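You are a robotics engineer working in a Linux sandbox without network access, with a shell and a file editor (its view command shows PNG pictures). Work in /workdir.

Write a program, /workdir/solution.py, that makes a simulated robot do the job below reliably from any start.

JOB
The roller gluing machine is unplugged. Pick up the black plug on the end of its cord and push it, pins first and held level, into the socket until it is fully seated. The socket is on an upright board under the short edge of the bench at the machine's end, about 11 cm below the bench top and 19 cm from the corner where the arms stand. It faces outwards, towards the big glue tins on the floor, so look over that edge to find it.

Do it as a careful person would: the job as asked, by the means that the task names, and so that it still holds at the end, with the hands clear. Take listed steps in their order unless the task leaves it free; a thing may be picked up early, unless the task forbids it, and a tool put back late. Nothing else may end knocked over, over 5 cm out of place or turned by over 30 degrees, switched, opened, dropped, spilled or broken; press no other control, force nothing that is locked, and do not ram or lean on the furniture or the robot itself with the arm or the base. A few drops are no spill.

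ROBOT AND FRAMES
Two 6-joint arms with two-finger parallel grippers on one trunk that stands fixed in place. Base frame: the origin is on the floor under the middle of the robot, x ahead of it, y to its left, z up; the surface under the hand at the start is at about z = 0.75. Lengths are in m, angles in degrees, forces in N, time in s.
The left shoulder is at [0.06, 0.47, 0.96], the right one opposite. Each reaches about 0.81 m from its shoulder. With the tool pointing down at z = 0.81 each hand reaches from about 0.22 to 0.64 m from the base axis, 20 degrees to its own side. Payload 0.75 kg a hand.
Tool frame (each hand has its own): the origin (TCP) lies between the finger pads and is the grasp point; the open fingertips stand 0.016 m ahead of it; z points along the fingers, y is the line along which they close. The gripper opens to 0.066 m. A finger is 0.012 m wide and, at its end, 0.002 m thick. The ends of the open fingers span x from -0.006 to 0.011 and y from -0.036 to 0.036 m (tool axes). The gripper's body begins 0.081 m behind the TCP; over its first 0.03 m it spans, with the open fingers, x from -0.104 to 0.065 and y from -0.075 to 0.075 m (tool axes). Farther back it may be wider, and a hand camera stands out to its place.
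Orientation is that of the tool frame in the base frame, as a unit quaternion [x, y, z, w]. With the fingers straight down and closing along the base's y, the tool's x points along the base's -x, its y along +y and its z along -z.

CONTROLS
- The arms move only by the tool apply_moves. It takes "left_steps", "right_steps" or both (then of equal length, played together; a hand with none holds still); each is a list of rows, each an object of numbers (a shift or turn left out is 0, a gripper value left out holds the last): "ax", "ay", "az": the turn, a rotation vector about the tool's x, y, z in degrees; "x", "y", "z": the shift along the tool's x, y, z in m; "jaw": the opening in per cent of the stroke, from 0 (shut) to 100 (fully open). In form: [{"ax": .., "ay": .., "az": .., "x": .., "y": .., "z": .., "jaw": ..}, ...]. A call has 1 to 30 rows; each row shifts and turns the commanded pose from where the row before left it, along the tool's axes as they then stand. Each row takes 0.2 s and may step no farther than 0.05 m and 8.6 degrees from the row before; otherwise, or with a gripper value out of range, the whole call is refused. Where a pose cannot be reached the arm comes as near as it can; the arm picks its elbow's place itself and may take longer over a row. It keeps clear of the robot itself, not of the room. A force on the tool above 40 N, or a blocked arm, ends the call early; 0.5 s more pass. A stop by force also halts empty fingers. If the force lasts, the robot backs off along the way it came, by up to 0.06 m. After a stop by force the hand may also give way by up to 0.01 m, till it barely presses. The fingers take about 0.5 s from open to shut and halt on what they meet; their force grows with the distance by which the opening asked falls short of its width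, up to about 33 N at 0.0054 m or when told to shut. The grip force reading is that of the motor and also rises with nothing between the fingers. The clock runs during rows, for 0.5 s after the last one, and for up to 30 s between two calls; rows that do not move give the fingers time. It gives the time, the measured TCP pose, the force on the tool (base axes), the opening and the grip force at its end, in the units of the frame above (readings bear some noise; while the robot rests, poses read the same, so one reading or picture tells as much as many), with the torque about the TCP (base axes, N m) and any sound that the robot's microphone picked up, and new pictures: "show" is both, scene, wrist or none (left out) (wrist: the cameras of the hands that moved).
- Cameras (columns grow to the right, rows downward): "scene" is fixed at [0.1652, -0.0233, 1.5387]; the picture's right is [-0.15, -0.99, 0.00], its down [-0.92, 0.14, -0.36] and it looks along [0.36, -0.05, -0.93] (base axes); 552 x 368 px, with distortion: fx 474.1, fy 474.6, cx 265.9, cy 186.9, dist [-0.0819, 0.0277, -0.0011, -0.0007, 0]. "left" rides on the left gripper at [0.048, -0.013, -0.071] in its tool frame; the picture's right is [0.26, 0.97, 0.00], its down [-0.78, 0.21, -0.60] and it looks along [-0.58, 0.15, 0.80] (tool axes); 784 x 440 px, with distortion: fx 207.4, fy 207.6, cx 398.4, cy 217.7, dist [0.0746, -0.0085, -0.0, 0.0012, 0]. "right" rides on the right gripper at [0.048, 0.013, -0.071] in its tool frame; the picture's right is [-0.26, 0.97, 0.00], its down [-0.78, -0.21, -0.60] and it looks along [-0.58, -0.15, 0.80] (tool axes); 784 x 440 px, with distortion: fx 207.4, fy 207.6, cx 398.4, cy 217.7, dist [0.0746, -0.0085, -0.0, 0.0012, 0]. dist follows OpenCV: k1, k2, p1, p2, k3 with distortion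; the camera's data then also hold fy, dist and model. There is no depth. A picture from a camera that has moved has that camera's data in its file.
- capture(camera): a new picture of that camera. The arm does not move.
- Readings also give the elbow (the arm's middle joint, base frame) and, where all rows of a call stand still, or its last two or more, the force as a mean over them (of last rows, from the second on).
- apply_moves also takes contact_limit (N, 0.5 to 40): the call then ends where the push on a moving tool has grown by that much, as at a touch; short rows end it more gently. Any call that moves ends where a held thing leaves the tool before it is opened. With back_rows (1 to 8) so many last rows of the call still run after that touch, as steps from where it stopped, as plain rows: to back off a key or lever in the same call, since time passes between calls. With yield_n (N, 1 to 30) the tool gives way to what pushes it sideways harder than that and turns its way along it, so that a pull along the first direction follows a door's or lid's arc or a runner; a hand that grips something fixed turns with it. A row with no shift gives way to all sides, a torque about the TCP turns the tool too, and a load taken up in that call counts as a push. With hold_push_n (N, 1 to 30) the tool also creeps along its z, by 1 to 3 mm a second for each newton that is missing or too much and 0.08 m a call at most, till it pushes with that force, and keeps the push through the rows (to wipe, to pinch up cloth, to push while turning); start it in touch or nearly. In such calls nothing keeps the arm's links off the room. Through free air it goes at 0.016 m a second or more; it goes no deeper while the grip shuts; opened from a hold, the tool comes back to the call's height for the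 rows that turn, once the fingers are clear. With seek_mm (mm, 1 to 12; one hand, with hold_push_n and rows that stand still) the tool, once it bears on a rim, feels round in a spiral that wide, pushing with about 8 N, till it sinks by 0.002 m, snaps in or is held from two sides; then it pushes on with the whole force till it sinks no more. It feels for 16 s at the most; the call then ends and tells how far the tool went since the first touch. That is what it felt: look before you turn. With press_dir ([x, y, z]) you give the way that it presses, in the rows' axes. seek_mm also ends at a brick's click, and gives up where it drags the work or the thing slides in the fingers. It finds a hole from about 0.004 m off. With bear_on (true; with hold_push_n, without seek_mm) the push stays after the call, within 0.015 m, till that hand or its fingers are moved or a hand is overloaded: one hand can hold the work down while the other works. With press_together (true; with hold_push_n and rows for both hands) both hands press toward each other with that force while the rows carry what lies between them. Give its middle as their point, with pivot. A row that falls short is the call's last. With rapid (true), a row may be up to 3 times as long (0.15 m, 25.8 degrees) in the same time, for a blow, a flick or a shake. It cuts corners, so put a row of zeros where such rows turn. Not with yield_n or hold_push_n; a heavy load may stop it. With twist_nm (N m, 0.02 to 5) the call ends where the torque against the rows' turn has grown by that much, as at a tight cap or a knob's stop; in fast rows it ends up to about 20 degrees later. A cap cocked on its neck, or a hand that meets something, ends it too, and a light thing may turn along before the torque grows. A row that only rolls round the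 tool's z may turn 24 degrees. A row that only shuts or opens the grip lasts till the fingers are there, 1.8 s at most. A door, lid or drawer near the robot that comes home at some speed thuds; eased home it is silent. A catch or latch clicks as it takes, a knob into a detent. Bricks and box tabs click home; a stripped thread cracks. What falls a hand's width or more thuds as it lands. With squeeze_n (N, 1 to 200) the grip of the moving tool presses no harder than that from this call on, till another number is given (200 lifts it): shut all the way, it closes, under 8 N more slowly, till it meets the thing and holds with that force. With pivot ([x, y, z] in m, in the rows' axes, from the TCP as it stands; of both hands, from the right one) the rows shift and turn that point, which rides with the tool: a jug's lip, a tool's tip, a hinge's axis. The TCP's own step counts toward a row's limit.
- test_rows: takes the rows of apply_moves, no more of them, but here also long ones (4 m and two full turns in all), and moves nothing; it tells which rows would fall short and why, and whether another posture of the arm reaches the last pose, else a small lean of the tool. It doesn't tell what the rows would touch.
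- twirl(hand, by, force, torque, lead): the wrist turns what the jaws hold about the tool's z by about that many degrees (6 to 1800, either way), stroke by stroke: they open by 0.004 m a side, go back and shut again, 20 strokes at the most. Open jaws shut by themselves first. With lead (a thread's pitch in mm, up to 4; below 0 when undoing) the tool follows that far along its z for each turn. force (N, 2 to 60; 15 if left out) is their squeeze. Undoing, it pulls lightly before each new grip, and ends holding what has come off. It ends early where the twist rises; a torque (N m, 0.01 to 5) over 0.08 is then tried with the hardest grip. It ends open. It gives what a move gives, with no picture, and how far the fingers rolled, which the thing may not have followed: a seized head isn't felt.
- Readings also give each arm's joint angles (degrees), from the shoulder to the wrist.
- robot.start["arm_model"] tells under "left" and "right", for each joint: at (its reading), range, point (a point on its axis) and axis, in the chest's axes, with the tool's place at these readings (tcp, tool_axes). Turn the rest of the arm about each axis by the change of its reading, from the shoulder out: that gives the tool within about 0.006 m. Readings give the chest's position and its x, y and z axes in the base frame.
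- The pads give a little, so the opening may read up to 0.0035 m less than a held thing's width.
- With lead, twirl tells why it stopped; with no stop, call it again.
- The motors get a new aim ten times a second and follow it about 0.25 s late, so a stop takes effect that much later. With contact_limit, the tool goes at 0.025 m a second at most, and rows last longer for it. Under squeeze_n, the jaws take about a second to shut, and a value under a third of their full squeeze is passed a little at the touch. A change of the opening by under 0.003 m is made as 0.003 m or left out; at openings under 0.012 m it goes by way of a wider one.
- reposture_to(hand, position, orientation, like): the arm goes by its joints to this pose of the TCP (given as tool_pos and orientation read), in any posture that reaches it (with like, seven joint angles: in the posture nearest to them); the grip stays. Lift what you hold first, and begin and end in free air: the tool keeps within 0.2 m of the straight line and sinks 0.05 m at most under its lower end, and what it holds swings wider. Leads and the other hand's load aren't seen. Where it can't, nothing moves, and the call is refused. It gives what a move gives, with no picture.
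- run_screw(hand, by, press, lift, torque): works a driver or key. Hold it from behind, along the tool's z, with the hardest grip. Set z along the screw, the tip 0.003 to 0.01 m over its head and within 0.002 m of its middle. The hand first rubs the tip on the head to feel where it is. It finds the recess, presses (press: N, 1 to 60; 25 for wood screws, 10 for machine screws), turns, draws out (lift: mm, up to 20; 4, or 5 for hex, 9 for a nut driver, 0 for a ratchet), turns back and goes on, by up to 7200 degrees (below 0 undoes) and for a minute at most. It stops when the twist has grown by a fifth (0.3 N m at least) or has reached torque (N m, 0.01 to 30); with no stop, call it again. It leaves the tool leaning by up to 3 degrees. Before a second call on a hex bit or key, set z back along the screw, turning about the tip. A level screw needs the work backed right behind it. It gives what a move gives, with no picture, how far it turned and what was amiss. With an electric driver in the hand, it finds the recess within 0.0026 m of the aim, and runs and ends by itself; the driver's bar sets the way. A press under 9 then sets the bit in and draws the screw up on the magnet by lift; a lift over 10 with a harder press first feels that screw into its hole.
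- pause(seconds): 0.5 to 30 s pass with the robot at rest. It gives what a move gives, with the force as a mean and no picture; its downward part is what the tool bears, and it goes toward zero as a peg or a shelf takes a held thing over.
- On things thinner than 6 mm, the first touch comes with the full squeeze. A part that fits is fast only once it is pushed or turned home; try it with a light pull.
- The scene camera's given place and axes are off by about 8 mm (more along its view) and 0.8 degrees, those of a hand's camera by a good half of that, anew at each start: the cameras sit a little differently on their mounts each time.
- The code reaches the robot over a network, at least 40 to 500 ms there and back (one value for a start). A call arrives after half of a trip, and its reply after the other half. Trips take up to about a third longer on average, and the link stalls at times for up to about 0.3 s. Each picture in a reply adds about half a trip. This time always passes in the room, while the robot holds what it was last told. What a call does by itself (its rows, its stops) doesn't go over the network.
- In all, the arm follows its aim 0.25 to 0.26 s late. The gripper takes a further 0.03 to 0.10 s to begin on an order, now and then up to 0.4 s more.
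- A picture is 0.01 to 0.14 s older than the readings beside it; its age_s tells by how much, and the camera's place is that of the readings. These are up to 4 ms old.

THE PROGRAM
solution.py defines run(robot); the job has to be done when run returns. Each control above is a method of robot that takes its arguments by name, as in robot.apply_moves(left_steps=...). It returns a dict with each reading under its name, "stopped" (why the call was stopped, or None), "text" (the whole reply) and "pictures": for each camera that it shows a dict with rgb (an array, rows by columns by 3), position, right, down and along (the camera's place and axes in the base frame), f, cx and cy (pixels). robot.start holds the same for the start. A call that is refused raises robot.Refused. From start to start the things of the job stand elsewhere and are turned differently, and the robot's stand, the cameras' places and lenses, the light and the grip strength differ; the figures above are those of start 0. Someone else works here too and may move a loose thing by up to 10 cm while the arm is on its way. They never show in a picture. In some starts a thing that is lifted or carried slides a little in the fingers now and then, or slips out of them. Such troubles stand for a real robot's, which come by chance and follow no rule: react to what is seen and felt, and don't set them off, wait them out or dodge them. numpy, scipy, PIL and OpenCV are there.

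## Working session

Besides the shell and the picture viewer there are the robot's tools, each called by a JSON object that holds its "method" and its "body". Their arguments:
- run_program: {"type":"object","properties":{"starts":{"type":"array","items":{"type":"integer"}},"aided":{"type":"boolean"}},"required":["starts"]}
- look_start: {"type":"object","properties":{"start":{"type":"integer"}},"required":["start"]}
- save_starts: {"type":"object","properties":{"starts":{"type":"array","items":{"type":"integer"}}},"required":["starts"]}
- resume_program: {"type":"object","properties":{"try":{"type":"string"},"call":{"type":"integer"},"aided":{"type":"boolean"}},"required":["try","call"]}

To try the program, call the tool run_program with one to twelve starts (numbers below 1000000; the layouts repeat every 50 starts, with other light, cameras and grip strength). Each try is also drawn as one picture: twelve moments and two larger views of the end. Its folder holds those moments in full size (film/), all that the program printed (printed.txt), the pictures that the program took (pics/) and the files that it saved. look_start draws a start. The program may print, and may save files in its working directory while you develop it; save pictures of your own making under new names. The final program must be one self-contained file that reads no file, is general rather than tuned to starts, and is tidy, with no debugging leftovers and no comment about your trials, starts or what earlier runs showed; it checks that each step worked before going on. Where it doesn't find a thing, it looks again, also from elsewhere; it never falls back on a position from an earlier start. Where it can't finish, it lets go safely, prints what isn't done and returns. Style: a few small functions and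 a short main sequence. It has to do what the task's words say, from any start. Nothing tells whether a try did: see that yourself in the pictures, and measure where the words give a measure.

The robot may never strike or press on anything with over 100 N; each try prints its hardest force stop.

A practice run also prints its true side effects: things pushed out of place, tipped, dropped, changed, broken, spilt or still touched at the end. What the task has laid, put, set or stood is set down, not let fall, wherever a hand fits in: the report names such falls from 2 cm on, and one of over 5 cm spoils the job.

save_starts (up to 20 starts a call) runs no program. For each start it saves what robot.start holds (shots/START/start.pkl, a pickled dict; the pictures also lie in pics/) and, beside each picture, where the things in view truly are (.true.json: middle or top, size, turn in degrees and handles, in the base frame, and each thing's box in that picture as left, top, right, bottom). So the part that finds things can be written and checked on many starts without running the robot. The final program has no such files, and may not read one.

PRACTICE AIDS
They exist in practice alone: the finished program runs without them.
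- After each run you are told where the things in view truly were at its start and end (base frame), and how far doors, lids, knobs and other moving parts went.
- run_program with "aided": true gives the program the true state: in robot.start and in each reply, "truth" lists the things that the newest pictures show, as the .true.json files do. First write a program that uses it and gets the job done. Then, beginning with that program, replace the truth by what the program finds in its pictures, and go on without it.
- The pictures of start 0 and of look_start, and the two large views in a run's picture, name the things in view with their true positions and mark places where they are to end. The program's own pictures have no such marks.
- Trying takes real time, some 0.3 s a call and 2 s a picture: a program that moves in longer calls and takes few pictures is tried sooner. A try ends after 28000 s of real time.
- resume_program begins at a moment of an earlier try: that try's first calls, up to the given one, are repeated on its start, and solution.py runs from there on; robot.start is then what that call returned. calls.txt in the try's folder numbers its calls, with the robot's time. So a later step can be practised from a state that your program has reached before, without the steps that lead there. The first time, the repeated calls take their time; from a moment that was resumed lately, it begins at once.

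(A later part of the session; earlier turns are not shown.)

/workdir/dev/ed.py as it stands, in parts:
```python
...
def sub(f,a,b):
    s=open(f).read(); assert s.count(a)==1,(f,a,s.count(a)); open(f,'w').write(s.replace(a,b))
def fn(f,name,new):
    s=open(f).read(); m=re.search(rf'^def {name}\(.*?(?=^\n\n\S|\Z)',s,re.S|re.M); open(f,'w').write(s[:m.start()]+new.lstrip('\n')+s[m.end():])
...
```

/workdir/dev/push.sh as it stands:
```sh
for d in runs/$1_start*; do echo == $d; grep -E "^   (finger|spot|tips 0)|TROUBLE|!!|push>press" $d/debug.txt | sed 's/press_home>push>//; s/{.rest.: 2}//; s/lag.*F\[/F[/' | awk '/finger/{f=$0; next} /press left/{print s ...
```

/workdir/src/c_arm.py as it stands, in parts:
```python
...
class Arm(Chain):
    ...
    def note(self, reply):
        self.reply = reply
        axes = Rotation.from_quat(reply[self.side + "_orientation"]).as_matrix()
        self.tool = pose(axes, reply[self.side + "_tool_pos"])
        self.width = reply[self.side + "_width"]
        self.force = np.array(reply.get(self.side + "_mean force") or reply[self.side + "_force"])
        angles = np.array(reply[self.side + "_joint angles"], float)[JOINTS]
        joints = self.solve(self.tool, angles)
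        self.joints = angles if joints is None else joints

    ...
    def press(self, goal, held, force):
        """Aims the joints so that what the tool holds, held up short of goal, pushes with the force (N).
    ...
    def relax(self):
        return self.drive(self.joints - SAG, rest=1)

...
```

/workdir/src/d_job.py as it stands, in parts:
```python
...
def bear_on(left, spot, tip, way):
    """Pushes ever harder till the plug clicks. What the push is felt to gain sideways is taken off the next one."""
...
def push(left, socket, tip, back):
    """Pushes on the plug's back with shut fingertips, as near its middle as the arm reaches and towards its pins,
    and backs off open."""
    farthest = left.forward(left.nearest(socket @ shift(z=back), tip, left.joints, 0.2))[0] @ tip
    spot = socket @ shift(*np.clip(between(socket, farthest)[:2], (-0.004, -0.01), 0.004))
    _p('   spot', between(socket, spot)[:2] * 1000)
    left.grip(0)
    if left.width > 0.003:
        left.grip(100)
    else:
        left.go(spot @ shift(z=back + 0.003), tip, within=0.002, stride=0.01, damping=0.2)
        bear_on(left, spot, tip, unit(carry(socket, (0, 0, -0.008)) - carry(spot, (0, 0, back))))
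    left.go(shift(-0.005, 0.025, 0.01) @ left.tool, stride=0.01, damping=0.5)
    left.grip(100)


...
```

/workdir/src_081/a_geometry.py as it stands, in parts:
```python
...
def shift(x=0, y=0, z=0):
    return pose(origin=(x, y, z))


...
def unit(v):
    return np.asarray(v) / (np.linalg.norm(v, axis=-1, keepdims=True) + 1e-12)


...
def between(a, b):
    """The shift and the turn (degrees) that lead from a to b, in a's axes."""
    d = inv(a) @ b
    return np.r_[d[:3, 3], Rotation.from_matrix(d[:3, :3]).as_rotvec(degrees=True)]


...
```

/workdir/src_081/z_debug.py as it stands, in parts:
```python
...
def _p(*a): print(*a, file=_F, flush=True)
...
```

```bash
cd /workdir && cat dev/farpush.py dev/push3.py dev/resume2.py; cat /tmp/body.py; cat src/z_debug.py; cat build.sh; ls; ls tries 2>/dev/null | tail -30
```

```text
import re,sys,glob,numpy as np
for run in [d for a in sys.argv[1:] for d in sorted(glob.glob(f'runs/{a}_start*'))]:
    try: L=open(run+'/debug.txt').read().split('\n')
    except: continue
    rows=[];n=0
    for l in L:
        v=lambda p:np.array(re.search(p+r'\[([^\]]*)\]',l).group(1).split(),float)
        if l.startswith('   spot'): n+=1; spot=v(''); end=''; F=None; extra=l.split(']')[-1]
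        m=re.match(r'   finger (\d+)',l)
        if m: c=v('')[:3]+np.r_[spot,0]; f=m.group(1)
        if ('push>press' in l or 'bear_on>press' in l) and '!!' not in l:
            q=v(' q')
            if F is None or v('F')[1]>5: F=v('F')
        if '!!' in l and 'push' in l: end='SNAP' if 'snap' in l or end=='SNAP' else 'stop'
        if ('push>relax' in l or 'bear_on>relax' in l) and '!!' not in l and F is not None and (np.abs(spot).max()>2 or extra):
            print(f"{run[5:].replace('_start',':')} #{n} spot{spot[0]:4.0f}{spot[1]:4.0f}{extra} at{c[0]:4.0f}{c[1]:4.0f}{c[2]:3.0f} {f}N s{q[1]:.1f} F{F[0]:4.0f}{F[1]:3.0f}{F[2]:3.0f} j{q[3]:4.0f}{q[4]:3.0f} {end}")
import re,sys,numpy as np
# compact push trace: force: contact x,y,z | shoulder | reading
for run in sys.argv[2:]:
    print('==',run); n=0; row=[]
    for l in open(f'runs/{run}/debug.txt'):
        v=lambda p:np.array(re.search(p+r'\[([^\]]*)\]',l).group(1).split(),float)
        if l.startswith('   spot'):
            n+=1
            if n>int(sys.argv[1]): break
            spot=v(''); row=[f'spot {spot[0]:.0f},{spot[1]:.0f}']
        m=re.match(r'   finger (\d+)',l)
        if m: c=v('')[:3]+np.r_[spot,0]; row.append(f'({c[0]:.0f},{c[1]:.0f},{c[2]:.0f}) {m.group(1)}N')
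        if ('push>press' in l or 'bear_on>press' in l) and '!!' not in l:
            F=v('F');q=v(' q'); row[-1]+=f' s{q[1]:.1f} F{F[0]:.0f},{F[1]:.0f},{F[2]:.0f}'
        if '!!' in l and row: row[-1]+=' SNAP' if 'snap' in l else ' STOP'
        if l.startswith('   tips 0') and row:
            print(' |'.join(row),f'j4={q[3]:.0f} j5={q[4]:.0f} ->',l.split(']')[-1].strip()); row=[]
# builds solution.py for a try resumed in press_home:  python dev/resume2.py START LOGRUN CALL BODYFILE
import sys,pickle,subprocess,numpy as np
from scipy.spatial.transform import Rotation
start,logrun,call,body=sys.argv[1:5]
S=pickle.load(open(f'shots/{start}/start.pkl','rb')); LOG=pickle.load(open(f'runs/{logrun}/log.pkl','rb'))
E=[e for e in LOG if 'inspect' in e['who']]; e=([q for q in E if q['call']<=int(call)] or E[:1])[-1]; r=e['reply']
tool=np.eye(4); tool[:3,:3]=Rotation.from_quat(r['left_orientation']).as_matrix(); tool[:3,3]=r['left_tool_pos']
mount=np.linalg.inv(tool)@e['place']
first=max([q for q in LOG if 'find_socket' in q['who'] and q['name']=='socket'][:3],key=lambda q:q['score'])['at']
subprocess.run(['./build.sh'])
def plain(x):
    if isinstance(x,dict): return {k:plain(v) for k,v in x.items()}
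    return np.asarray(x).tolist()
open('solution.py','a').write(f'''
def _run(robot):
    robot.start = dict(robot.start); robot.start.setdefault("arm_model", {plain(S['arm_model'])!r})
    robot.start["pictures"] = dict(left=dict(rgb=0), right=dict(rgb=0))
    left, right = Arm(robot, "left"), Arm(robot, "right")
    left.other, right.other = right, left
    left.mount = np.array({mount.tolist()!r}); socket = np.array({e['at'].tolist()!r})
    grip = usable_boot_grips(left, np.array({first.tolist()!r}))[0]
'''+open(body).read())
    left.sent = left.joints + np.array([-0.3, -2.2, 0.8, 3.2, -0.6, -3.4])
    tip = fingertips(grip)
    for _ in range(4):
        left.go(socket @ shift(z=0.056), tip, stride=0.01, damping=0.01)
        socket, back = inspect(left, socket)
        push(left, socket, tip, back)
        socket, back = inspect(left, socket)
        print(left.clicked, round(back * 1000, 1))
        if left.clicked: break


# ======== DEBUG (not part of the final program)
import pickle, sys, time, traceback
np.set_printoptions(precision=1, suppress=True, linewidth=220)
_F = open('debug.txt', 'w')
def _p(*a): print(*a, file=_F, flush=True)
LOG = []; STATE = dict(calls=0, truth={}, n=0, t=0)
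def _ypr(T): return np.round(Rotation.from_matrix(T[:3,:3]).as_euler('ZXY',degrees=True),1)
def _grip(g):
    z = g[:3, 2]; return f"lean {np.degrees(np.arcsin(-z[1])):.0f} side {np.degrees(np.arctan2(-z[0], -z[2])):.0f} flip {np.sign(g[1, 0]):.0f}"
def _tr():
    t = STATE['truth'].get('roller gluing machine plug')
    return '' if t is None else f"T{np.round(np.array(t['centre'])*1000)} y{t['yaw']} t{t['tilt']}"
def _depth():
    t, s = STATE['truth'].get('roller gluing machine plug'), STATE['truth'].get('socket')
    return '' if not (t and s) else f"T{(t['centre'][1]-s['centre'][1])*1000-33:.0f}/{t['tilt']}"
def _checkpoint(arm, *more):
    pickle.dump(dict(call=STATE['calls'], arm={k: v for k, v in vars(arm).items() if k not in ('robot', 'reply')}, more=more), open(f"ckpt{STATE['calls']}.pkl", 'wb'))
class _Spy:
    def __init__(s, robot):
        s._r = robot; s.start = robot.start; s.Refused = robot.Refused; s._see(robot.start)
    def _see(s, r):
        STATE['t'] = r.get('time_s') or STATE['t']
        for t in r.get('truth') or []: STATE['truth'][t['name']] = t
    def __getattr__(s, name):
        def f(**k):
            r = getattr(s._r, name)(**k); STATE['calls'] += 1; s._see(r); STATE['reply'] = r
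            if r['stopped'] or 'out of reach' in r['text'] or r.get('heard'):
                _p('  !!', STATE['calls'], _who(), r['stopped'], r.get('heard'), [l[:150] for l in r['text'].split('\n') if 'reach' in l])
            return r
        return f
def _who():
    return '>'.join(f.name for f in traceback.extract_stack() if f.filename == traceback.extract_stack()[-1].filename and f.name not in ('run','_run','f','_who','_find','_drive','_look','<listcomp>','<genexpr>'))
_find0, _drive0, _look0, _run = View.find, Arm.drive, Arm.look, run
def _find(self, shape, guess, *a, **k):
    t0 = time.process_time(); score, at = _find0(self, shape, guess, *a, **k)
    name = 'socket' if shape[0][0] is SOCKET[0][0] else 'plug' if shape[0][0] is BODY else 'tips'
    d = between(guess, at) * ([1000] * 3 + [1] * 3)
    _p(f"c{STATE['calls']} t{STATE['t']:.0f} #{len(LOG)} {_who()} {name} {score:.2f} at {at[:3,3]*1000} {_ypr(at)} d {d} ({time.process_time()-t0:.1f}s)", _tr() if name == 'plug' else '')
    LOG.append(dict(name=name, who=_who(), picture=self._pic, place=self.place.copy(), hidden=np.packbits(self.hidden > 0), shape=shape, guess=guess, args=(a, k), at=at, score=score, call=STATE['calls'], truth=dict(STATE['truth']), reply={k: v for k, v in STATE['reply'].items() if k != 'pictures'}))
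    return score, at
_init0 = View.__init__
def _init(self, picture, *a): _init0(self, picture, *a); self._pic = picture
def _drive(self, aims, **k):
    ok = _drive0(self, aims, **k); r = self.reply
    if k.get("show") is None: _p(f"  c{STATE['calls']} {_who()} {self.side} p{self.tool[:3,3]*1000} q{self.joints} lag{self.sent-self.joints} w{self.width*1000:.1f} F{np.array(r.get(self.side+'_mean force') or r[self.side+'_force'])}", k or '')
    return ok
View.find, Arm.drive, View.__init__ = _find, _drive, _init
def run(robot):
    try: _run(_Spy(robot))
    except Exception: _p(traceback.format_exc()); print(traceback.format_exc()[-300:])
    pickle.dump(LOG, open('log.pkl', 'wb'))
#!/bin/sh
cd /workdir; cat src/a_geometry.py src/b_vision.py src/c_arm.py src/d_job.py > solution.py
if [ "$1" = stress ]; then cat src/y_stress.py >> solution.py; fi
if [ "$1" = final ]; then sed -i '/^ *_p(/d' solution.py; cp solution.py /tmp/sol.py; else cat src/z_debug.py >> solution.py; fi
python -c "import ast;ast.parse(open('solution.py').read())"
build.sh
debug.txt
dev
pics
runs
shots
solution.py
solution_final_060.py.bak
solution_final_071.py.bak
solution_final_079.py.bak
src
src_024
src_025
src_030
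src_031
src_034
src_036
src_039
src_042
src_043
src_044
src_047
src_050
src_052
src_054
src_055
src_058
src_060
src_062
src_063
src_064
src_068
src_069
src_071
src_077
src_078
src_081
start0
summ.py
```

```bash
cd /workdir && python dev/farpush.py 060 061 062 063 064 065 066 067 068 069 070 071 072 073 074 075 076 077 078 080 081 082 083 084 085 086 087 088 | cut -c1-90 | head -150
```

```text
061:309 #1 spot  -6  -8 at -10  -4 28 38N s70.0 F  -1 20 17 j  38  3 
061:309 #2 spot  -7  -9 at -22  -3 17 17N s70.0 F  -4  4  9 j  44  2 
061:309 #3 spot  -7  -9 at -22  -3 18 17N s70.0 F   1  3  5 j  50  2 
061:309 #4 spot  -6  -8 at -10  -4 26 38N s70.3 F  -7 21 22 j  36  2 
061:309 #5 spot  -6  -9 at  -7  -6 25 38N s70.6 F  -3 17 17 j  29  0 SNAP
061:359 #1 spot  -7  -9 at -15  -3 31 17N s69.4 F  -9  9 14 j  31  4 
061:359 #2 spot  -7  -9 at -11  -4 28 38N s70.6 F -11 21 20 j  27  0 
061:359 #3 spot  -7  -9 at  -9  -6 24 32N s70.7 F -19 22 18 j  20  1 SNAP
062:309 #1 spot  -6  -8 at  -6  -6 25 32N s70.8 F  -5 21 20 j  45  4 SNAP
062:359 #1 spot  -8  -9 at -12  -5 30 27N s70.5 F  -8 38 15 j -17 -2 stop
062:359 #2 spot  -8  -9 at  -5 -16 27 22N s69.6 F -14 38 17 j -11 -2 stop
062:359 #3 spot  -8  -9 at  -5 -16 26 22N s69.6 F -10 31 13 j  -9 -2 stop
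062:359 #4 spot  -8  -9 at  -5 -13 28 22N s69.8 F -10 39 14 j -22 -1 stop
062:359 #5 spot  -8  -9 at  -4 -16 26 27N s69.7 F -12 35 13 j  -6 -2 stop
062:359 #6 spot  -8  -9 at  -7 -10 31 32N s69.8 F   1 35 15 j -31 -2 stop
062:359 #7 spot  -7  -9 at  -4 -10 29 32N s69.9 F   0 32 15 j -31 -2 stop
062:359 #8 spot  -7  -9 at  -6  -9 27 32N s70.1 F  -1 36 16 j -30 -2 SNAP
062:379 #1 spot  -5  -7 at  -3 -10 27 38N s69.5 F   3 24 18 j  78  3 SNAP
062:409 #1 spot  -9  -9 at -11 -10 30 22N s70.0 F -21 32 14 j   3  0 stop
062:409 #2 spot  -9  -9 at  -7 -11 30 17N s70.1 F -17 32 14 j  -1  1 stop
062:409 #3 spot  -9  -9 at  -8 -11 29 17N s70.0 F -16 34 14 j  25  0 stop
062:409 #4 spot  -9  -9 at  -8 -13 29 22N s69.5 F -13 32 12 j  -6  0 stop
062:409 #5 spot  -8  -9 at  -8 -12 28 17N s69.6 F -10 35 14 j  -9  0 stop
062:409 #6 spot  -9  -9 at  -6 -14 30 17N s69.7 F -17 33 13 j -20  0 stop
062:409 #7 spot  -9  -9 at  -7 -15 29 22N s69.4 F -12 29 14 j  -8  0 stop
062:409 #8 spot  -9  -9 at  -7 -15 28 17N s69.6 F -14 36 15 j -21 -0 stop
063:309 #1 spot  -4  -5 at  -3  -6 27 32N s71.1 F   1 24 19 j  68  5 SNAP
063:359 #1 spot  -5  -7 at  -9  -9 30 22N s70.3 F -19 36 13 j   2 -0 stop
063:359 #2 spot  -8  -9 at  -8 -13 28 17N s69.6 F -13 32 14 j  -8  0 stop
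063:359 #3 spot  -8  -9 at  -7 -14 28 17N s69.6 F -12 34 15 j  -9 -0 stop
063:359 #4 spot  -8  -9 at  -4 -14 29 22N s69.7 F -10 38 15 j  -9 -1 stop
063:359 #5 spot  -8  -9 at  -6 -14 28 17N s69.7 F -10 35 15 j -24  0 stop
063:359 #6 spot  -8  -9 at  -6 -14 28 17N s69.6 F  -9 32 14 j -11 -1 stop
063:359 #7 spot  -7  -9 at  -5 -12 28 27N s70.0 F  -2 33 14 j -26  0 SNAP
063:409 #1 spot  -4  -6 at  -3  -8 26 38N s70.7 F   2 23 18 j  52  4 SNAP
063:459 #1 spot  -5  -7 at  -5 -10 28 22N s70.5 F -22 27 15 j   0  1 stop
063:459 #2 spot  -8  -9 at  -7 -15 29 17N s69.6 F -21 31 14 j   4  1 stop
063:459 #3 spot  -8  -9 at  -5 -15 28 17N s69.6 F -22 31 14 j  -2  1 stop
063:459 #4 spot  -8  -9 at  -6 -13 29 22N s69.9 F -19 33 13 j   1  2 stop
063:459 #5 spot  -8  -9 at  -7 -15 29 17N s69.6 F -19 32 13 j  -4  2 stop
063:459 #6 spot  -8  -9 at  -5 -16 28 17N s69.7 F -18 34 12 j  -4  2 stop
063:459 #7 spot  -8  -9 at  -5 -15 28 17N s69.9 F -16 31 12 j  -5  2 stop
063:459 #8 spot  -8  -9 at  -6 -16 28 17N s69.7 F -19 33 14 j  -7  1 stop
064:309 #1 spot  -6  -8 at  -6  -5 26 38N s70.8 F   3 27 15 j  69  8 
064:309 #2 spot  -7 -10 at  -6 -12 20 27N s70.6 F  -9 24 17 j  54  9 SNAP
064:359 #1 spot  -7 -10 at  -8  -8 27 27N s70.5 F  -1 35 17 j -47 -5 stop
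064:359 #2 spot  -7 -10 at  -5 -11 24 38N s70.2 F   1 37 17 j -36 -5 stop
064:359 #3 spot  -7 -10 at -27 -14  6 22N s69.9 F  -2  9  9 j -65 -6 
064:359 #4 spot  -7 -10 at  -9  -8 26 38N s70.3 F   4 30 17 j -76 -6 
064:359 #5 spot  -7 -10 at  -8  -9 26 38N s70.3 F   2 29 18 j -83 -6 
064:359 #6 spot  -7 -10 at  -7  -8 26 38N s70.4 F   4 27 18 j -95 -6 
064:359 #7 spot  -7 -10 at  -9  -6 27 38N s70.5 F   2 26 17 j -93 -6 
064:359 #8 spot  -7 -10 at  -9  -5 27 38N s70.5 F   2 25 17 j -97 -6 
064:409 #1 spot  -6  -9 at  -6  -6 31 32N s70.4 F   0 34 14 j 130  8 stop
064:409 #2 spot  -7 -10 at  -2 -16 24 38N s70.1 F   0 34 14 j 137  7 stop
064:409 #3 spot  -7 -10 at  -6 -14 25 27N s69.7 F  -1 35 18 j 134  7 stop
064:409 #4 spot  -7 -10 at  -4 -14 24 38N s70.2 F   2 34 13 j 138  8 SNAP
064:459 #1 spot  -7 -10 at  -9  -9 24 38N s70.5 F  -0 30 16 j  66  9 
064:459 #2 spot  -7 -10 at  -4 -12 23 38N s70.6 F  -5 32 18 j  64 10 
064:459 #3 spot  -7 -10 at  -4 -13 23 38N s70.3 F  -3 29 17 j  66  9 
064:459 #4 spot  -7 -10 at  -4 -14 23 32N s70.1 F  -9 28 18 j  54  9 SNAP
065:306 #1 spot   0   0 0 at   4  -5 28 20N s61.8 F  -6 26 12 j 115 13 SNAP
065:315 #1 spot   0 -10 0 at   2 -13 28 24N s60.5 F  -7 34 17 j  98 12 stop
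065:319 #1 spot   0 -10 1 at  -1  -8 25 26N s61.8 F -10 33 17 j  92 15 SNAP
065:322 #1 spot -10  -0 0 at -11   1 28 24N s61.7 F  -8 35 16 j  90 12 stop
065:323 #1 spot -10   0 1 at  -2  -5 29 24N s60.6 F  -3 26 14 j  88 10 SNAP
065:324 #1 spot  -5  -7 0 at   0 -13 28 22N s59.9 F  -4 28 15 j  98 12 SNAP
065:330 #1 spot  -5  -7 1 at   1 -11 27 26N s60.3 F  -4 30 14 j 110 10 SNAP
065:334 #1 spot  -5  -7 0.5 at  -2  -8 28 26N s60.5 F  -1 29 15 j  93 10 SNAP
066:309 #1 spot  -4  -6 at   4 -17 31 15N s70.3 F -11 20 14 j  52 12 
066:309 #2 spot  -5  -7 at   2 -14 31 24N s70.4 F -12 27 15 j  48 12 
066:309 #3 spot  -5  -7 at  -2 -10 31 33N s70.7 F -13 35 15 j  37 13 stop
066:309 #4 spot  -6  -9 at  -3 -18 28 15N s69.5 F  -8 16 12 j  58 10 
066:309 #5 spot  -6  -8 at   0 -18 23 18N s69.9 F  -6 19 15 j  75 10 
066:309 #6 spot  -6  -8 at   1 -24 20 15N s69.5 F  -3 16 14 j  86 10 
066:309 #7 spot  -6  -8 at   2 -24 19 15N s69.7 F  -4 16 14 j  89  9 
066:309 #8 spot  -6  -9 at  -1 -19 22 12N s69.6 F  -5 13 13 j  94  9 
066:359 #1 spot  -4  -5 at   2 -12 31 30N s70.8 F  -8 35 17 j  51 12 stop
066:359 #2 spot  -7  -9 at  -3 -18 27 12N s69.6 F  -8 13 12 j  56 10 
066:359 #3 spot  -7  -9 at  -2 -24 17 15N s69.8 F  -6 13 11 j  60 11 
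066:359 #4 spot  -7  -9 at  -2 -23 17 15N s69.8 F  -8 14 12 j  62 11 
066:359 #5 spot  -7  -9 at  -7 -18 20 12N s69.7 F  -6 13 11 j  69 10 SNAP
066:409 #1 spot  -5  -7 at  -1 -14 28 33N s70.4 F  -2 29 15 j  60 12 SNAP
066:459 #1 spot  -5  -6 at  -3 -11 33 18N s70.6 F -20 32 14 j  25 12 stop
066:459 #2 spot  -7  -9 at  -2 -15 32 24N s69.9 F -18 32 12 j  14 10 stop
066:459 #3 spot  -7  -9 at  -2 -19 29 12N s69.3 F -15 17 13 j  30  8 
066:459 #4 spot  -7  -9 at   2 -20 28 12N s69.6 F -12 15 14 j  46  9 
066:459 #5 spot  -6  -9 at   0 -19 26 12N s69.7 F -11 15 14 j  55 10 
066:459 #6 spot  -6  -9 at  -3 -19 24 12N s69.5 F  -7 11 12 j  71 10 
066:459 #7 spot  -6  -9 at  -2 -20 22 12N s69.5 F  -5 13 14 j  92  9 
066:459 #8 spot  -6  -9 at  -1 -19 24 12N s69.4 F  -4 15 14 j 105  8 
067:309 #1 spot  -4  -5 at  -5  -6 24 26N s71.1 F  -6 22 17 j  52  7 SNAP
067:359 #1 spot  -6  -8 at  -4 -12 31 22N s70.3 F  -3 35 15 j -28 -4 stop
067:359 #2 spot  -7  -9 at  -2 -17 28 24N s70.1 F  -6 36 13 j -28 -6 stop
067:359 #3 spot  -8  -9 at  -2 -18 28 17N s69.7 F   1 10  4 j -31 -4 
067:359 #4 spot  -8  -9 at  -2 -19 26 17N s69.9 F  -0 13  6 j -27 -5 
067:359 #5 spot  -8  -9 at  -3 -19 25 12N s69.6 F  -0  5  4 j -27 -4 
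067:359 #6 spot  -8  -9 at  -2 -18 25 20N s70.0 F   1 14  4 j -32 -5 
067:359 #7 spot  -8  -9 at  -2 -18 27 17N s69.8 F  -1 14  7 j -30 -4 
067:359 #8 spot  -8  -9 at  -2 -19 27 12N s69.5 F  -0  5  3 j -34 -4 
067:409 #1 spot  -6  -8 at  -6 -11 30 20N s70.4 F -15 35 13 j  -6 -3 stop
067:409 #2 spot  -7  -9 at  -2 -18 30 17N s69.8 F -14 35 14 j  -5 -3 stop
067:409 #3 spot  -8  -9 at  -3 -16 30 22N s69.5 F  -4 34 15 j -26 -3 stop
067:409 #4 spot  -7  -9 at  -6 -16 24 17N s70.1 F  -8 36 16 j -20 -3 stop
067:409 #5 spot  -8  -9 at  -2 -19 30 12N s69.3 F  -1  9  6 j -28 -3 
067:409 #6 spot  -8  -9 at  -4 -16 23 31N s70.2 F  -5 39 11 j -20 -4 stop
067:409 #7 spot  -8  -9 at  -5 -18 26 12N s69.3 F  -2 11  9 j -23 -3 
067:409 #8 spot  -8  -9 at  -2 -19 24 17N s69.9 F  -6 26 12 j -17 -4 
067:459 #1 spot  -5  -7 at  -2 -11 26 24N s70.7 F -19 26 16 j  23  5 SNAP
068:309 #1 spot  -4  -6 at  -6  -2 29 30N s70.9 F   6 21  7 j  76  7 
068:309 #2 spot  -4  -8 at -35  -5  2 22N s70.4 F  -3  6  8 j  66  5 
068:309 #3 spot  -4  -8 at -12  -4 25 30N s70.2 F  -7 21 23 j  51  3 
068:309 #4 spot  -4  -9 at -29  -5  8 20N s70.2 F  -2  7  9 j  42  3 
068:309 #5 spot  -4  -9 at  -9  -4 27 30N s70.6 F  -2 18  9 j  21  3 
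068:309 #6 spot  -4 -10 at -11  -8 25 22N s70.3 F -26 25 19 j  12  1 stop
068:309 #7 spot  -4 -10 at -12 -11 25 20N s70.0 F -19 26 15 j   5  1 stop
068:309 #8 spot  -4 -10 at -11 -13 25 20N s69.7 F -21 29 16 j  18  0 stop
068:409 #1 spot  -4  -8 at  -5  -7 30 28N s70.7 F   4 27 15 j -60 -4 SNAP
068:459 #1 spot  -4  -6 at  -6  -4 28 30N s70.5 F   1 23 17 j  73  5 
068:459 #2 spot  -4  -8 at  -9  -6 27 30N s70.1 F  -4 21 23 j  59  4 
068:459 #3 spot  -4  -9 at -10  -5 28 30N s70.1 F  -5 20 22 j  51  3 
068:459 #4 spot  -4  -9 at -10  -6 28 30N s70.1 F -10 20 24 j  39  2 
068:459 #5 spot  -4  -9 at -13  -4 28 20N s69.8 F  -4 10 15 j  47  2 
068:459 #6 spot  -4 -10 at -33  -8  3 22N s69.8 F  -0 10 11 j  59  3 
068:459 #7 spot  -4  -8 at -14  -5 25 20N s69.7 F   0  9 11 j  53  2 
068:459 #8 spot  -4  -9 at -14  -5 25 22N s69.8 F  -2 12 14 j  57  2 
069:309 #1 spot  -4  -6 at  -4  -6 29 30N s70.9 F  -1 29 16 j  75  8 
069:309 #2 spot  -4  -7 at  -8  -5 26 30N s70.7 F  -4 25 19 j  66  7 
069:309 #3 spot  -4  -8 at  -8  -6 26 26N s70.7 F  -4 23 20 j  73  6 SNAP
069:329 #1 spot  -2  -3 at  -2  -8 28 30N s69.6 F  -7 19 17 j  37  2 
069:329 #2 spot  -4  -5 at  -4  -9 26 30N s69.5 F -10 16 16 j  32  2 SNAP
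069:359 #1 spot  -4  -5 at  -5  -6 28 26N s70.9 F  -7 23 17 j  40  6 SNAP
069:409 #1 spot  -4  -6 at  -5  -5 27 26N s70.8 F -12 24 16 j  33  6 SNAP
069:459 #1 spot  -4  -8 at  -5  -7 32 22N s70.3 F  -1 37 18 j -40 -4 stop
069:459 #2 spot  -4  -9 at  -3 -14 26 28N s70.3 F   0 33 12 j -35 -4 stop
069:459 #3 spot  -4 -10 at  -2 -16 27 28N s70.2 F  -0 35 13 j -26 -4 stop
069:459 #4 spot  -4 -10 at  -4 -14 30 22N s70.2 F   1 24  9 j -28 -2 SNAP
069:509 #1 spot  -4  -5 at  -2  -6 26 28N s71.3 F  -4 25 18 j  52  7 SNAP
070:609 #1 spot  -4  -8 at  -6  -9 35 17N s70.2 F  -6 33 14 j -30 -2 stop
070:609 #2 spot  -4 -10 at  -5 -16 29 20N s69.8 F  -6 33 13 j -21 -2 stop
070:609 #3 spot  -4 -10 at -11 -13 27 20N s69.6 F -13 36 14 j  -1 -1 stop
070:609 #4 spot  -4 -10 at -12 -11 29 20N s69.7 F  -7 37 15 j -20 -0 stop
070:609 #5 spot  -4 -10 at  -4 -13 29 30N s70.4 F   3 25  9 j -45 -3 SNAP
077:659 #1 spot  -4  -6 at  -9  -7 26 30N s70.1 F -12 18 19 j  36  2 
077:659 #2 spot  -4  -9 at  -8  -6 26 26N s70.6 F -18 23 18 j  29  4 SNAP
078:629 #1 spot  -2  -4 at   1 -11 27 30N s69.5 F   1 16  8 j  31  2 
078:629 #2 spot  -4  -6 at  -4 -10 23 30N s69.5 F -12 15 14 j  31  1 SNAP
081:809 #1 spot  -4  -7 at  -7  -4 29 30N s70.8 F -13 29 17 j  34  7 
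081:809 #2 spot  -4  -9 at  -9  -6 28 22N s70.3 F -20 27 16 j  11  3 stop
081:809 #3 spot  -4 -10 at -13  -9 27 20N s70.0 F -16 26 13 j   0  1 stop
```

```bash
cd /workdir && cat src/a_geometry.py
```

```text
"""Plugs the roller gluing machine in.

The left hand's camera finds the socket under the bench's edge. The right hand picks the plug up by its body and
holds it out. The left hand takes it by the cord's boot (straight from the bench if the boot points up within reach),
steers the pins into the holes by sight, lets go, and pushes on the plug's back till it clicks home.
"""
import itertools

import cv2
import numpy as np
from scipy.optimize import least_squares
from scipy.spatial.transform import Rotation

MM = 0.001


# ---------------------------------------------------------------- poses (4 x 4 matrices)

def pose(axes=np.eye(3), origin=(0, 0, 0)):
    return np.vstack([np.column_stack([axes, origin]), [0, 0, 0, 1]])


def shift(x=0, y=0, z=0):
    return pose(origin=(x, y, z))


def turn(x=0, y=0, z=0):
    return pose(Rotation.from_rotvec((x, y, z), degrees=True).as_matrix())


def aim(z, x):
    """The turn whose z axis is z and whose x axis is nearest to x."""
    z, y = unit(z), unit(np.cross(z, x))
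    return pose(np.column_stack([np.cross(y, z), y, z]))


def unit(v):
    return np.asarray(v) / (np.linalg.norm(v, axis=-1, keepdims=True) + 1e-12)


def inv(a):
    return np.linalg.inv(a)


def carry(a, points):
    return np.asarray(points) @ a[:3, :3].T + a[:3, 3]


def between(a, b):
    """The shift and the turn (degrees) that lead from a to b, in a's axes."""
    d = inv(a) @ b
    return np.r_[d[:3, 3], Rotation.from_matrix(d[:3, :3]).as_rotvec(degrees=True)]


def moved(a, by):
    return a @ shift(*by[:3]) @ turn(*by[3:])


def heading(a, near):
    """The direction of the pose's x axis, counted so that it lies within half a turn of near."""
    return (np.degrees(np.arctan2(a[1, 0], a[0, 0])) - near + 180) % 360 + near - 180


# ---------------------------------------------------------------- shapes (convex parts, as points)

def rounded(corners, radius):
    k = np.arange(150) + 0.5
    z, angle = 1 - k / 75, 2.39996 * k
    ball = np.column_stack([np.sqrt(1 - z * z) * np.cos(angle), np.sqrt(1 - z * z) * np.sin(angle), z])
    return (np.array(corners, float)[:, None] + radius * ball).reshape(-1, 3) * MM


def block(x, y, z, radius):
    return rounded(list(itertools.product(*[(a + radius, b - radius) for a, b in (x, y, z)])), radius)


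def ring(centre, radius, axis):
    angle = np.linspace(0, 2 * np.pi, 24, endpoint=False)
    circle = radius * np.column_stack([np.cos(angle), np.sin(angle), 0 * angle])
    return (np.roll(circle, axis + 1, 1) + centre) * MM


def fingers(width, front, back):
    """The two wedges of a gripper between two depths (mm) along the tool's z."""
    tip, root = np.array([-2.2, 7.9, 0.35, 2.0]), np.array([-17.7, 17.6, 4.35, 20.4])
    cuts = [(tip + (root - tip) * (16 - z) / 46, z) for z in (front, back)]
    return [np.array([(x, side * (width / 2 / MM + y), z) for cut, z in cuts for x in cut[:2] for y in cut[2:]]) * MM
            for side in (1, -1)]


def finger_shape(width, back):
    """The fingers' outline from their tips to a depth (mm) along the tool's z."""
    return [(part, 1) for part in fingers(width, 16, back)] + [(part, None) for part in fingers(width, back + 1, -60)]


# A shape lists its parts with a weight for their outlines: above 0 for a dark part, below 0 for a bright one,
# None for a part that only hides others.
# The plug's origin is the middle of its body, its pins point along -z and its cord along -y.
# The socket's origin is the middle of its face, and its z points out of the face.
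BODY = block((-18, 18), (-20, 20), (-12, 12), 6)
BOOT = np.vstack([ring((0, y, 0), 5.5, 1) for y in (-18, -35.5)])
PINS = [rounded([(x, 0, -12), (x, 0, -28.7)], 2.3) for x in (-9.5, 9.5)]
PLUG = [(BODY, 1), (BOOT, 1)]
SOCKET = [(block((-42, 42), (-42, 42), (-9.5, 0), 3), -0.5)] + [(ring((x, 0, 0.4), 2.65, 2), 3) for x in (-9.5, 9.5)]
PIN_TIPS, GRIPPED = shift(z=-0.031), shift(y=-0.027)
HAND = block((-110, 75), (-85, 85), (-230, 20), 5)
HAND_CORNERS = np.array([(x, side * y, z) for side in (1, -1) for x, y, z in
                         ((22, 75, -81), (-22, 75, -81), (65, 25, -67), (-104, 25, -95))]) * MM
OPEN_TIPS = np.array([(3, 35, 16), (3, -35, 16)]) * MM
BENCH = 0.75
LYING = BENCH + 0.025        # the height of the plug's middle on the bench
```

```bash
cd /workdir && grep -n "spot" runs/089_start829/debug.txt | head -3; awk '/   spot/{n++} n==3' runs/089_start829/debug.txt | cut -c1-260 | sed 's/press_home>//'
```

```text
153:   spot [-2.8 -3.9]
171:   spot [-3.4 -4.8]
191:   spot [-3.4 -4.8]
   spot [-3.4 -4.8]
  c105 push>grip left p[527.1  32.8 650.8] q[ 40.9  68.5  71.9 -41.6 -11.   12.4] lag[-0.4  0.6 -0.2  1.3  0.  -1.6] w0.0 F[-8.7  9.5 11.6] {'jaw': 0, 'rest': 2}
  c106 push>go>reach>lead_to left p[527.3  11.  657.1] q[ 43.6  69.4  66.9 -40.7  -4.4  13.1] lag[-0.   0.6 -0.3 -0.8  0.2  0.8] w0.0 F[-4.6 10.1 13.2] {'stride': 0.01}
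   finger 6 [-0.5  0.3 32.8  1.6 -1.4 -0.7] [0. 0. 0.] [ 0.7  0.3 -2.1 -0.4]
  c107 push>bear_on>press left p[530.8   8.4 661.3] q[ 43.3  69.5  66.7 -37.8  -6.4  10.2] lag[ 0.8  0.2  0.1 -0.6 -0.7  0.4] w0.0 F[-0.1  5.6  5.5] {'rest': 2}
   finger 12 [ 2.7 -4.3 29.5 -0.2 -1.  -1.3] [0. 0. 0.] [ 0.7  0.3 -2.1 -0.4]
  c108 push>bear_on>press left p[533.3   7.9 662.6] q[ 43.3  69.6  65.8 -43.2  -4.9  15.6] lag[ 2.1 -0.1 -0.2  4.9 -1.  -4.9] w0.0 F[-3.3 23.3 14.5] {'rest': 2}
   finger 17 [ 5.2 -5.5 29.   0.5 -1.4 -1.2] [ 0.2  0.4 -3.5] [ 0.7  0.3 -2.1 -0.4]
  c109 push>bear_on>press left p[534.    7.5 663.3] q[ 43.5  69.6  65.8 -33.6  -4.9   6.2] lag[ 2.8 -1.  -1.1 -4.7 -1.6  4.5] w0.0 F[-1.2 25.3  9.6] {'rest': 2}
   finger 20 [ 6.  -6.3 28.5  0.3 -1.8 -1.7] [-0.8  0.4 -4.5] [ 0.7  0.3 -2.1 -0.4]
  c110 push>bear_on>press left p[534.    7.3 663.5] q[ 43.5  69.6  65.8 -35.8  -4.8   8.8] lag[ 3.2 -1.5 -1.4 -2.4 -1.8  1.9] w0.0 F[-2.7 33.5 11.1] {'rest': 2}
   finger 22 [ 6.  -6.5 28.3  0.1 -2.  -1.4] [-1.6  0.4 -5.9] [ 0.7  0.3 -2.1 -0.4]
  c111 push>bear_on>press left p[534.5   7.3 664. ] q[ 43.4  69.6  65.7 -38.   -4.9  10.4] lag[ 3.4 -1.9 -1.7 -0.2 -1.8  0.3] w0.0 F[-2.4 33.3  8.4] {'rest': 2}
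   finger 24 [ 6.4 -7.  28.2  0.3 -1.6 -1.6] [-2.6  0.2 -5.9] [ 0.7  0.3 -2.1 -0.4]
  c112 push>bear_on>press left p[535.2   7.  664.7] q[ 43.4  69.6  65.5 -37.4  -4.8  10. ] lag[ 3.6 -2.1 -1.8 -0.8 -1.9  0.8] w0.0 F[-1.8 31.9  6.9] {'rest': 2}
   finger 26 [ 7.1 -7.8 27.9  0.2 -1.7 -1.7] [-3.7 -0.  -5.2] [ 0.7  0.3 -2.1 -0.4]
  c113 push>bear_on>relax left p[536.1   8.1 664.4] q[ 43.3  69.6  65.5 -39.   -4.7  11.7] lag[ 0.  -0.9  0.2  1.6 -0.3 -1.7] w0.0 F[ 1.2 -4.7 -6.3] {'rest': 1}
  c114 push>go>reach>lead_to left p[532.6  34.1 675.3] q[ 41.5  64.7  73.4 -35.7  -6.4   7.5] lag[-0.4 -2.   0.2 -3.8 -0.1  3.6] w0.0 F[  6.3 -13.  -16.2] {'stride': 0.01}
  c115 push>grip left p[531.6  34.1 675.1] q[ 41.5  64.6  73.4 -40.9  -6.3  12.7] lag[-0.3 -1.9  0.2  1.3 -0.1 -1.6] w66.1 F[  5.1  -9.1 -15.4] {'jaw': 100, 'rest': 2}
c116 t188 #45 inspect socket 0.75 at [539.9 -32.4 643.7] [130.8 -87.6 126.9] d [-1.4  0.1 -0.6 -0.  -0.1  0.1] (0.1s) 
   tips 0.76 [ -0.1  -0.4 -13.7  -0.8   0.7   1. ] 
  c117 go>reach>lead_to left p[528.8  34.9 652.6] q[ 40.8  68.1  72.  -42.  -10.   12.9] lag[-0.4  0.9 -0.6 -0.6 -0.5  0.2] w66.1 F[-8.1  8.8 11.6] {'stride': 0.01}
c118 t191 #46 inspect socket 0.80 at [541.5 -32.  643.9] [130.3 -87.7 126.9] d [ 1.6 -0.3  0.3  0.   0.4 -0. ] (0.1s) 
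   tips 0.77 [  0.1  -0.3 -14.   -1.    0.5   0.8] 
```

```bash
cd /workdir && awk '/   spot/{n++} n==2' runs/078_start629/debug.txt | cut -c1-260 | sed 's/press_home>//'; grep "   tips 0" runs/089_start829/debug.txt
```

```text
   spot [-4.  -5.8]
  c94 push>grip left p[526.5  29.6 652.9] q[ 43.6  67.9  70.   22.8  -2.5 -50.4] lag[ 0.1  0.7 -0.2  0.4 -0.5 -0.4] w0.0 F[-9.5  4.  10. ] {'jaw': 0, 'rest': 2}
  c95 push>go>reach>lead_to left p[523.7   8.3 657. ] q[ 45.   69.2  66.3  30.1  -1.  -56.7] lag[ 0.   0.7 -0.4 -7.8 -0.   7.7] w0.0 F[-11.8   3.6  12.7] {'stride': 0.01}
  c96 push>go>reach>lead_to left p[524.4   6.8 658.3] q[ 45.   69.2  65.9  25.9  -0.9 -52.4] lag[ 0.   0.7 -0.3 -3.5 -0.2  3.3] w0.0 F[-12.3   2.3  11.6] {'stride': 0.01}
   finger 6 [-1.1 -0.2 29.8  4.5 -3.8 -0.6]
  c97 push>press left p[523.    3.8 659.5] q[ 45.2  69.2  65.6  19.3  -0.5 -46.2] lag[ 0.6  0.4 -0.5  6.4 -0.3 -6.2] w0.0 F[-12.2   4.8  12.2] {'rest': 2}
   finger 12 [-2.8 -1.2 26.8  4.7 -3.2 -0.7]
  c98 push>press left p[525.4   3.7 661.2] q[ 45.1  69.2  65.4  18.6  -0.5 -45.1] lag[ 1.7  0.1 -0.8  0.8 -0.9 -0.9] w0.0 F[-13.6  10.3  16. ] {'rest': 2}
   finger 17 [-0.4 -3.  26.5  4.3 -3.5 -0.7]
  c99 push>press left p[525.5   3.9 661.2] q[ 45.1  69.2  65.4  31.4  -0.7 -57.8] lag[  2.3  -0.1  -1.2 -12.9  -0.8  12.7] w0.0 F[-12.   11.9  15.3] {'rest': 2}
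   finger 20 [-0.2 -3.  26.7  4.2 -3.7 -0.8]
  c100 push>press left p[525.7   3.  661.3] q[ 45.   69.3  64.9  31.2   0.3 -57.7] lag[ 2.8 -0.4 -1.   0.1 -0.5 -0.2] w0.0 F[-14.4  13.6  16.6] {'rest': 2}
   finger 22 [-0.2 -3.  25.7  4.4 -3.4 -0.3]
  c101 push>press left p[525.7   3.  661.4] q[ 44.9  69.3  64.7  37.4   0.8 -64.3] lag[ 3.2 -0.4 -1.2 -6.2 -0.9  6.4] w0.0 F[-13.4  14.7  15.9] {'rest': 2}
   finger 24 [-0.3 -3.1 25.7  4.6 -3.  -0.1]
  c102 push>press left p[525.7   2.8 661.5] q[ 45.   69.3  64.7  26.8   0.8 -53.7] lag[  3.3  -0.5  -1.4  10.8  -0.3 -10.6] w0.0 F[-16.8  17.3  18.3] {'rest': 2}
   finger 26 [-0.3 -3.2 25.5  4.6 -3.1 -0.2]
  c103 push>press left p[525.8   1.2 662.3] q[ 45.1  69.4  64.4  27.7   0.7 -54.3] lag[ 3.6 -0.7 -1.2 -0.7 -1.6  0.7] w0.0 F[-13.1  15.7  16.5] {'rest': 2}
   finger 28 [-0.3 -3.9 23.9  4.4 -3.1 -0.3]
  c104 push>press left p[525.9   0.8 662.5] q[ 45.1  69.4  64.4  37.8   0.5 -64.2] lag[  4.   -0.8  -1.5 -10.   -0.8   9.9] w0.0 F[-12.9  16.5  17.5] {'rest': 2}
   finger 30 [-0.2 -4.2 23.4  4.1 -3.2 -0.3]
  !! 105 push>press>drive None snap []
  c105 push>press left p[526.1   0.2 662.4] q[ 45.1  69.5  64.2  30.6   0.7 -57.1] lag[ 4.2 -0.9 -1.5  7.2 -0.3 -7.2] w0.0 F[-11.7  15.3  13.8] {'rest': 2}
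  c106 push>relax left p[526.5   1.  662.3] q[ 45.1  69.5  64.2  23.2   0.8 -49.8] lag[-0.  -0.9  0.1  7.4 -0.3 -7.3] w0.0 F[ 4.3  0.  -3.7] {'rest': 1}
  c107 push>go>reach>lead_to left p[522.   25.9 673.2] q[ 43.9  64.5  72.1  17.9  -0.4 -45. ] lag[-0.3 -2.1  0.5  4.9 -0.2 -5.2] w0.0 F[ 11.3  -5.2 -16.1] {'stride': 0.01}
  c108 push>grip left p[522.6  26.4 673.8] q[ 43.8  64.5  72.1  10.   -0.3 -37.2] lag[ -0.2  -2.    0.5  12.8  -0.3 -13. ] w66.1 F[ 10.7  -4.9 -15.6] {'jaw': 100, 'rest': 2}
c109 t176 #42 inspect socket 0.78 at [538.7 -35.  643.3] [142.9 -87.2 139.6] d [-0.8  0.3 -2.5  0.2 -0.3  0.3] (0.1s) 
   tips 0.73 [ -0.   -0.3 -17.9  -0.7   0.1   0.8] 
  c110 go>reach>lead_to left p[494.2  85.  759.1] q[ 41.4  43.9  94.7  33.    0.6 -61.3] lag[ -0.2  -1.6   0.4 -23.7   0.2  23.4] w66.1 F[ 10.4  -8.2 -11.3] 
   tips 0.77 [ -0.9   0.8 -10.1  -0.9   0.1   1.4] 
   tips 0.77 [ -1.1   0.5 -10.5  -1.3   0.7   0.9] 
   tips 0.79 [ -0.3   0.1 -12.   -0.8   0.3   1.1] 
   tips 0.78 [ -0.1   0.  -12.8  -1.2   0.4   0.9] 
   tips 0.78 [  0.   -0.1 -13.7  -0.6   0.4   1.1] 
   tips 0.79 [ -0.1  -0.1 -13.1  -0.3   0.4   1. ] 
   tips 0.76 [ -0.1  -0.4 -13.7  -0.8   0.7   1. ] 
   tips 0.77 [  0.1  -0.3 -14.   -1.    0.5   0.8] 
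   tips 0.78 [  0.1  -0.2 -13.7  -1.    0.5   1. ] 
   tips 0.76 [  0.   -0.2 -14.1  -0.6   0.7   1.1] 
   tips 0.79 [  0.3  -0.2 -14.2  -1.1   0.6   1.1] 
   tips 0.78 [  0.2  -0.1 -14.3  -0.8   0.2   1. ] 
   tips 0.78 [  0.2  -0.4 -14.5  -1.    0.6   0.9] 
   tips 0.78 [  0.3  -0.4 -14.9  -0.7   0.4   0.9] 
   tips 0.79 [  0.2  -0.3 -14.3  -0.8   0.5   1.1] 
   tips 0.78 [  0.3  -0.3 -14.9  -0.8   0.4   0.8] 
   tips 0.78 [  0.3  -0.4 -15.1  -0.7   0.6   1.1] 
```

```bash
cd /workdir && cp -r src src_089 && cat > /tmp/e.py <<'EOF'
exec(open('dev/ed.py').read())
fn(D,'bear_on','''def bear_on(left, socket, spot, tip, way):
    """Pushes ever harder till the plug clicks, or the fingertips come to the edge of its back."""
    for force in (6, 12, 17, 20, 22, 24, 26, 28, 30):
        x, y, z = between(socket, left.tool @ tip)[:3]
        _p('   finger', force, between(spot, left.tool @ tip) * (1e3, 1e3, 1e3, 1, 1, 1), left.lead[:, 1:3].ravel())
        if abs(x) > 0.013 or abs(y) > 0.017 or not left.press(spot @ shift(z=z), tip, force * way) or left.clicked:
            break
    left.relax()
''')
sub(D,'bear_on(left, spot, tip, unit(','bear_on(left, socket, spot, tip, unit(')
sub(C,'''        self.force = np.array(reply.get(self.side + "_mean force") or reply[self.side + "_force"])
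''','')
EOF
python /tmp/e.py && ./build.sh && diff -r src_081 src | head -80; cat dev/ed.py
```

```text
diff -r src_081/c_arm.py src/c_arm.py
76c76
<         self.other, self.last_view = None, None
---
>         self.other, self.last_view, self.seen_from = None, None, None
89,90c89,90
<         """At the start and after a stop of either arm, the rows count from where the tool stands, or as near as
<         the joints' ranges allow."""
---
>         """At the start and after a stop of either arm, the rows count from where the tool stands, or, turned
>         the same, from as near as the joints' ranges allow."""
94c94
<             self.sent = self.nearest(self.tool, np.eye(4), np.minimum(self.joints, self.high))
---
>             self.sent = self.nearest(self.tool, np.eye(4), np.minimum(self.joints, self.high), 0.01, place=0.1)
96,97c96,98
<     def nearest(self, goal, held, joints, damping=0.1, slack=1e-6):
<         """The joints near the given ones that bring what the tool holds nearest to goal, its place before its turn."""
---
>     def nearest(self, goal, held, joints, damping=0.1, slack=1e-6, place=3):
>         """The joints near the given ones that bring what the tool holds nearest to goal.
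>         A millimetre off its place counts as so many degrees off its turn."""
100c101
<             return np.r_[3 * miss[:3] / MM, miss[3:], damping * (trial - joints)]
---
>             return np.r_[place * miss[:3] / MM, miss[3:], damping * (trial - joints)]
157,158c158,160
<         Each joint's friction is allowed for in the way that it would turn if the thing gave way, its range aside."""
<         joints = self.nearest(goal, held, self.joints, 0.5)
---
>         Each joint's friction is allowed for in the way that it would turn if the thing gave way, its range aside.
>         The wrist stays as it was at the last look, since the readings' errors change as it turns."""
>         joints = self.nearest(goal, held, np.r_[self.joints[:3], self.seen_from[3:]], 0.5)
196c198
<         self.last_view = view
---
>         self.last_view, self.seen_from = view, self.joints
diff -r src_081/d_job.py src/d_job.py
441a442,451
> def bear_on(left, socket, spot, tip, way):
>     """Pushes ever harder till the plug clicks, or the fingertips come to the edge of its back."""
>     for force in (6, 12, 17, 20, 22, 24, 26, 28, 30):
>         x, y, z = between(socket, left.tool @ tip)[:3]
>         _p('   finger', force, between(spot, left.tool @ tip) * (1e3, 1e3, 1e3, 1, 1, 1), left.lead[:, 1:3].ravel())
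>         if abs(x) > 0.013 or abs(y) > 0.017 or not left.press(spot @ shift(z=z), tip, force * way) or left.clicked:
>             break
>     left.relax()
> 
> 
444c454
<     ever harder till it clicks, and backs off open."""
---
>     and backs off open."""
447d456
<     way = unit(carry(socket, (0, 0, -0.008)) - carry(spot, (0, 0, back)))
454,459c463
<         for force in (6, 12, 17, 20, 22, 24, 26, 28, 30):
<             off = between(spot, left.tool @ tip)
<             _p('   finger', force, off * (1e3, 1e3, 1e3, 1, 1, 1))
<             if np.hypot(*off[:2]) > 0.01 or not left.press(spot @ shift(z=off[2]), tip, force * way) or left.clicked:
<                 break
<         left.relax()
---
>         bear_on(left, socket, spot, tip, unit(carry(socket, (0, 0, -0.008)) - carry(spot, (0, 0, back))))
479c483
<         left.go(socket @ shift(z=0.056), tip, stride=0.01, damping=0.2)
---
>         left.go(socket @ shift(z=0.056), tip, stride=0.01, damping=0.01)
import re
def sub(f,a,b):
    s=open(f).read(); assert s.count(a)==1,(f,a,s.count(a)); open(f,'w').write(s.replace(a,b))
def fn(f,name,new):
    s=open(f).read(); m=re.search(rf'^def {name}\(.*?(?=^\n\n\S|\Z)',s,re.S|re.M); open(f,'w').write(s[:m.start()]+new.lstrip('\n')+s[m.end():])
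A,B,C,D=('src/a_geometry.py','src/b_vision.py','src/c_arm.py','src/d_job.py')
```

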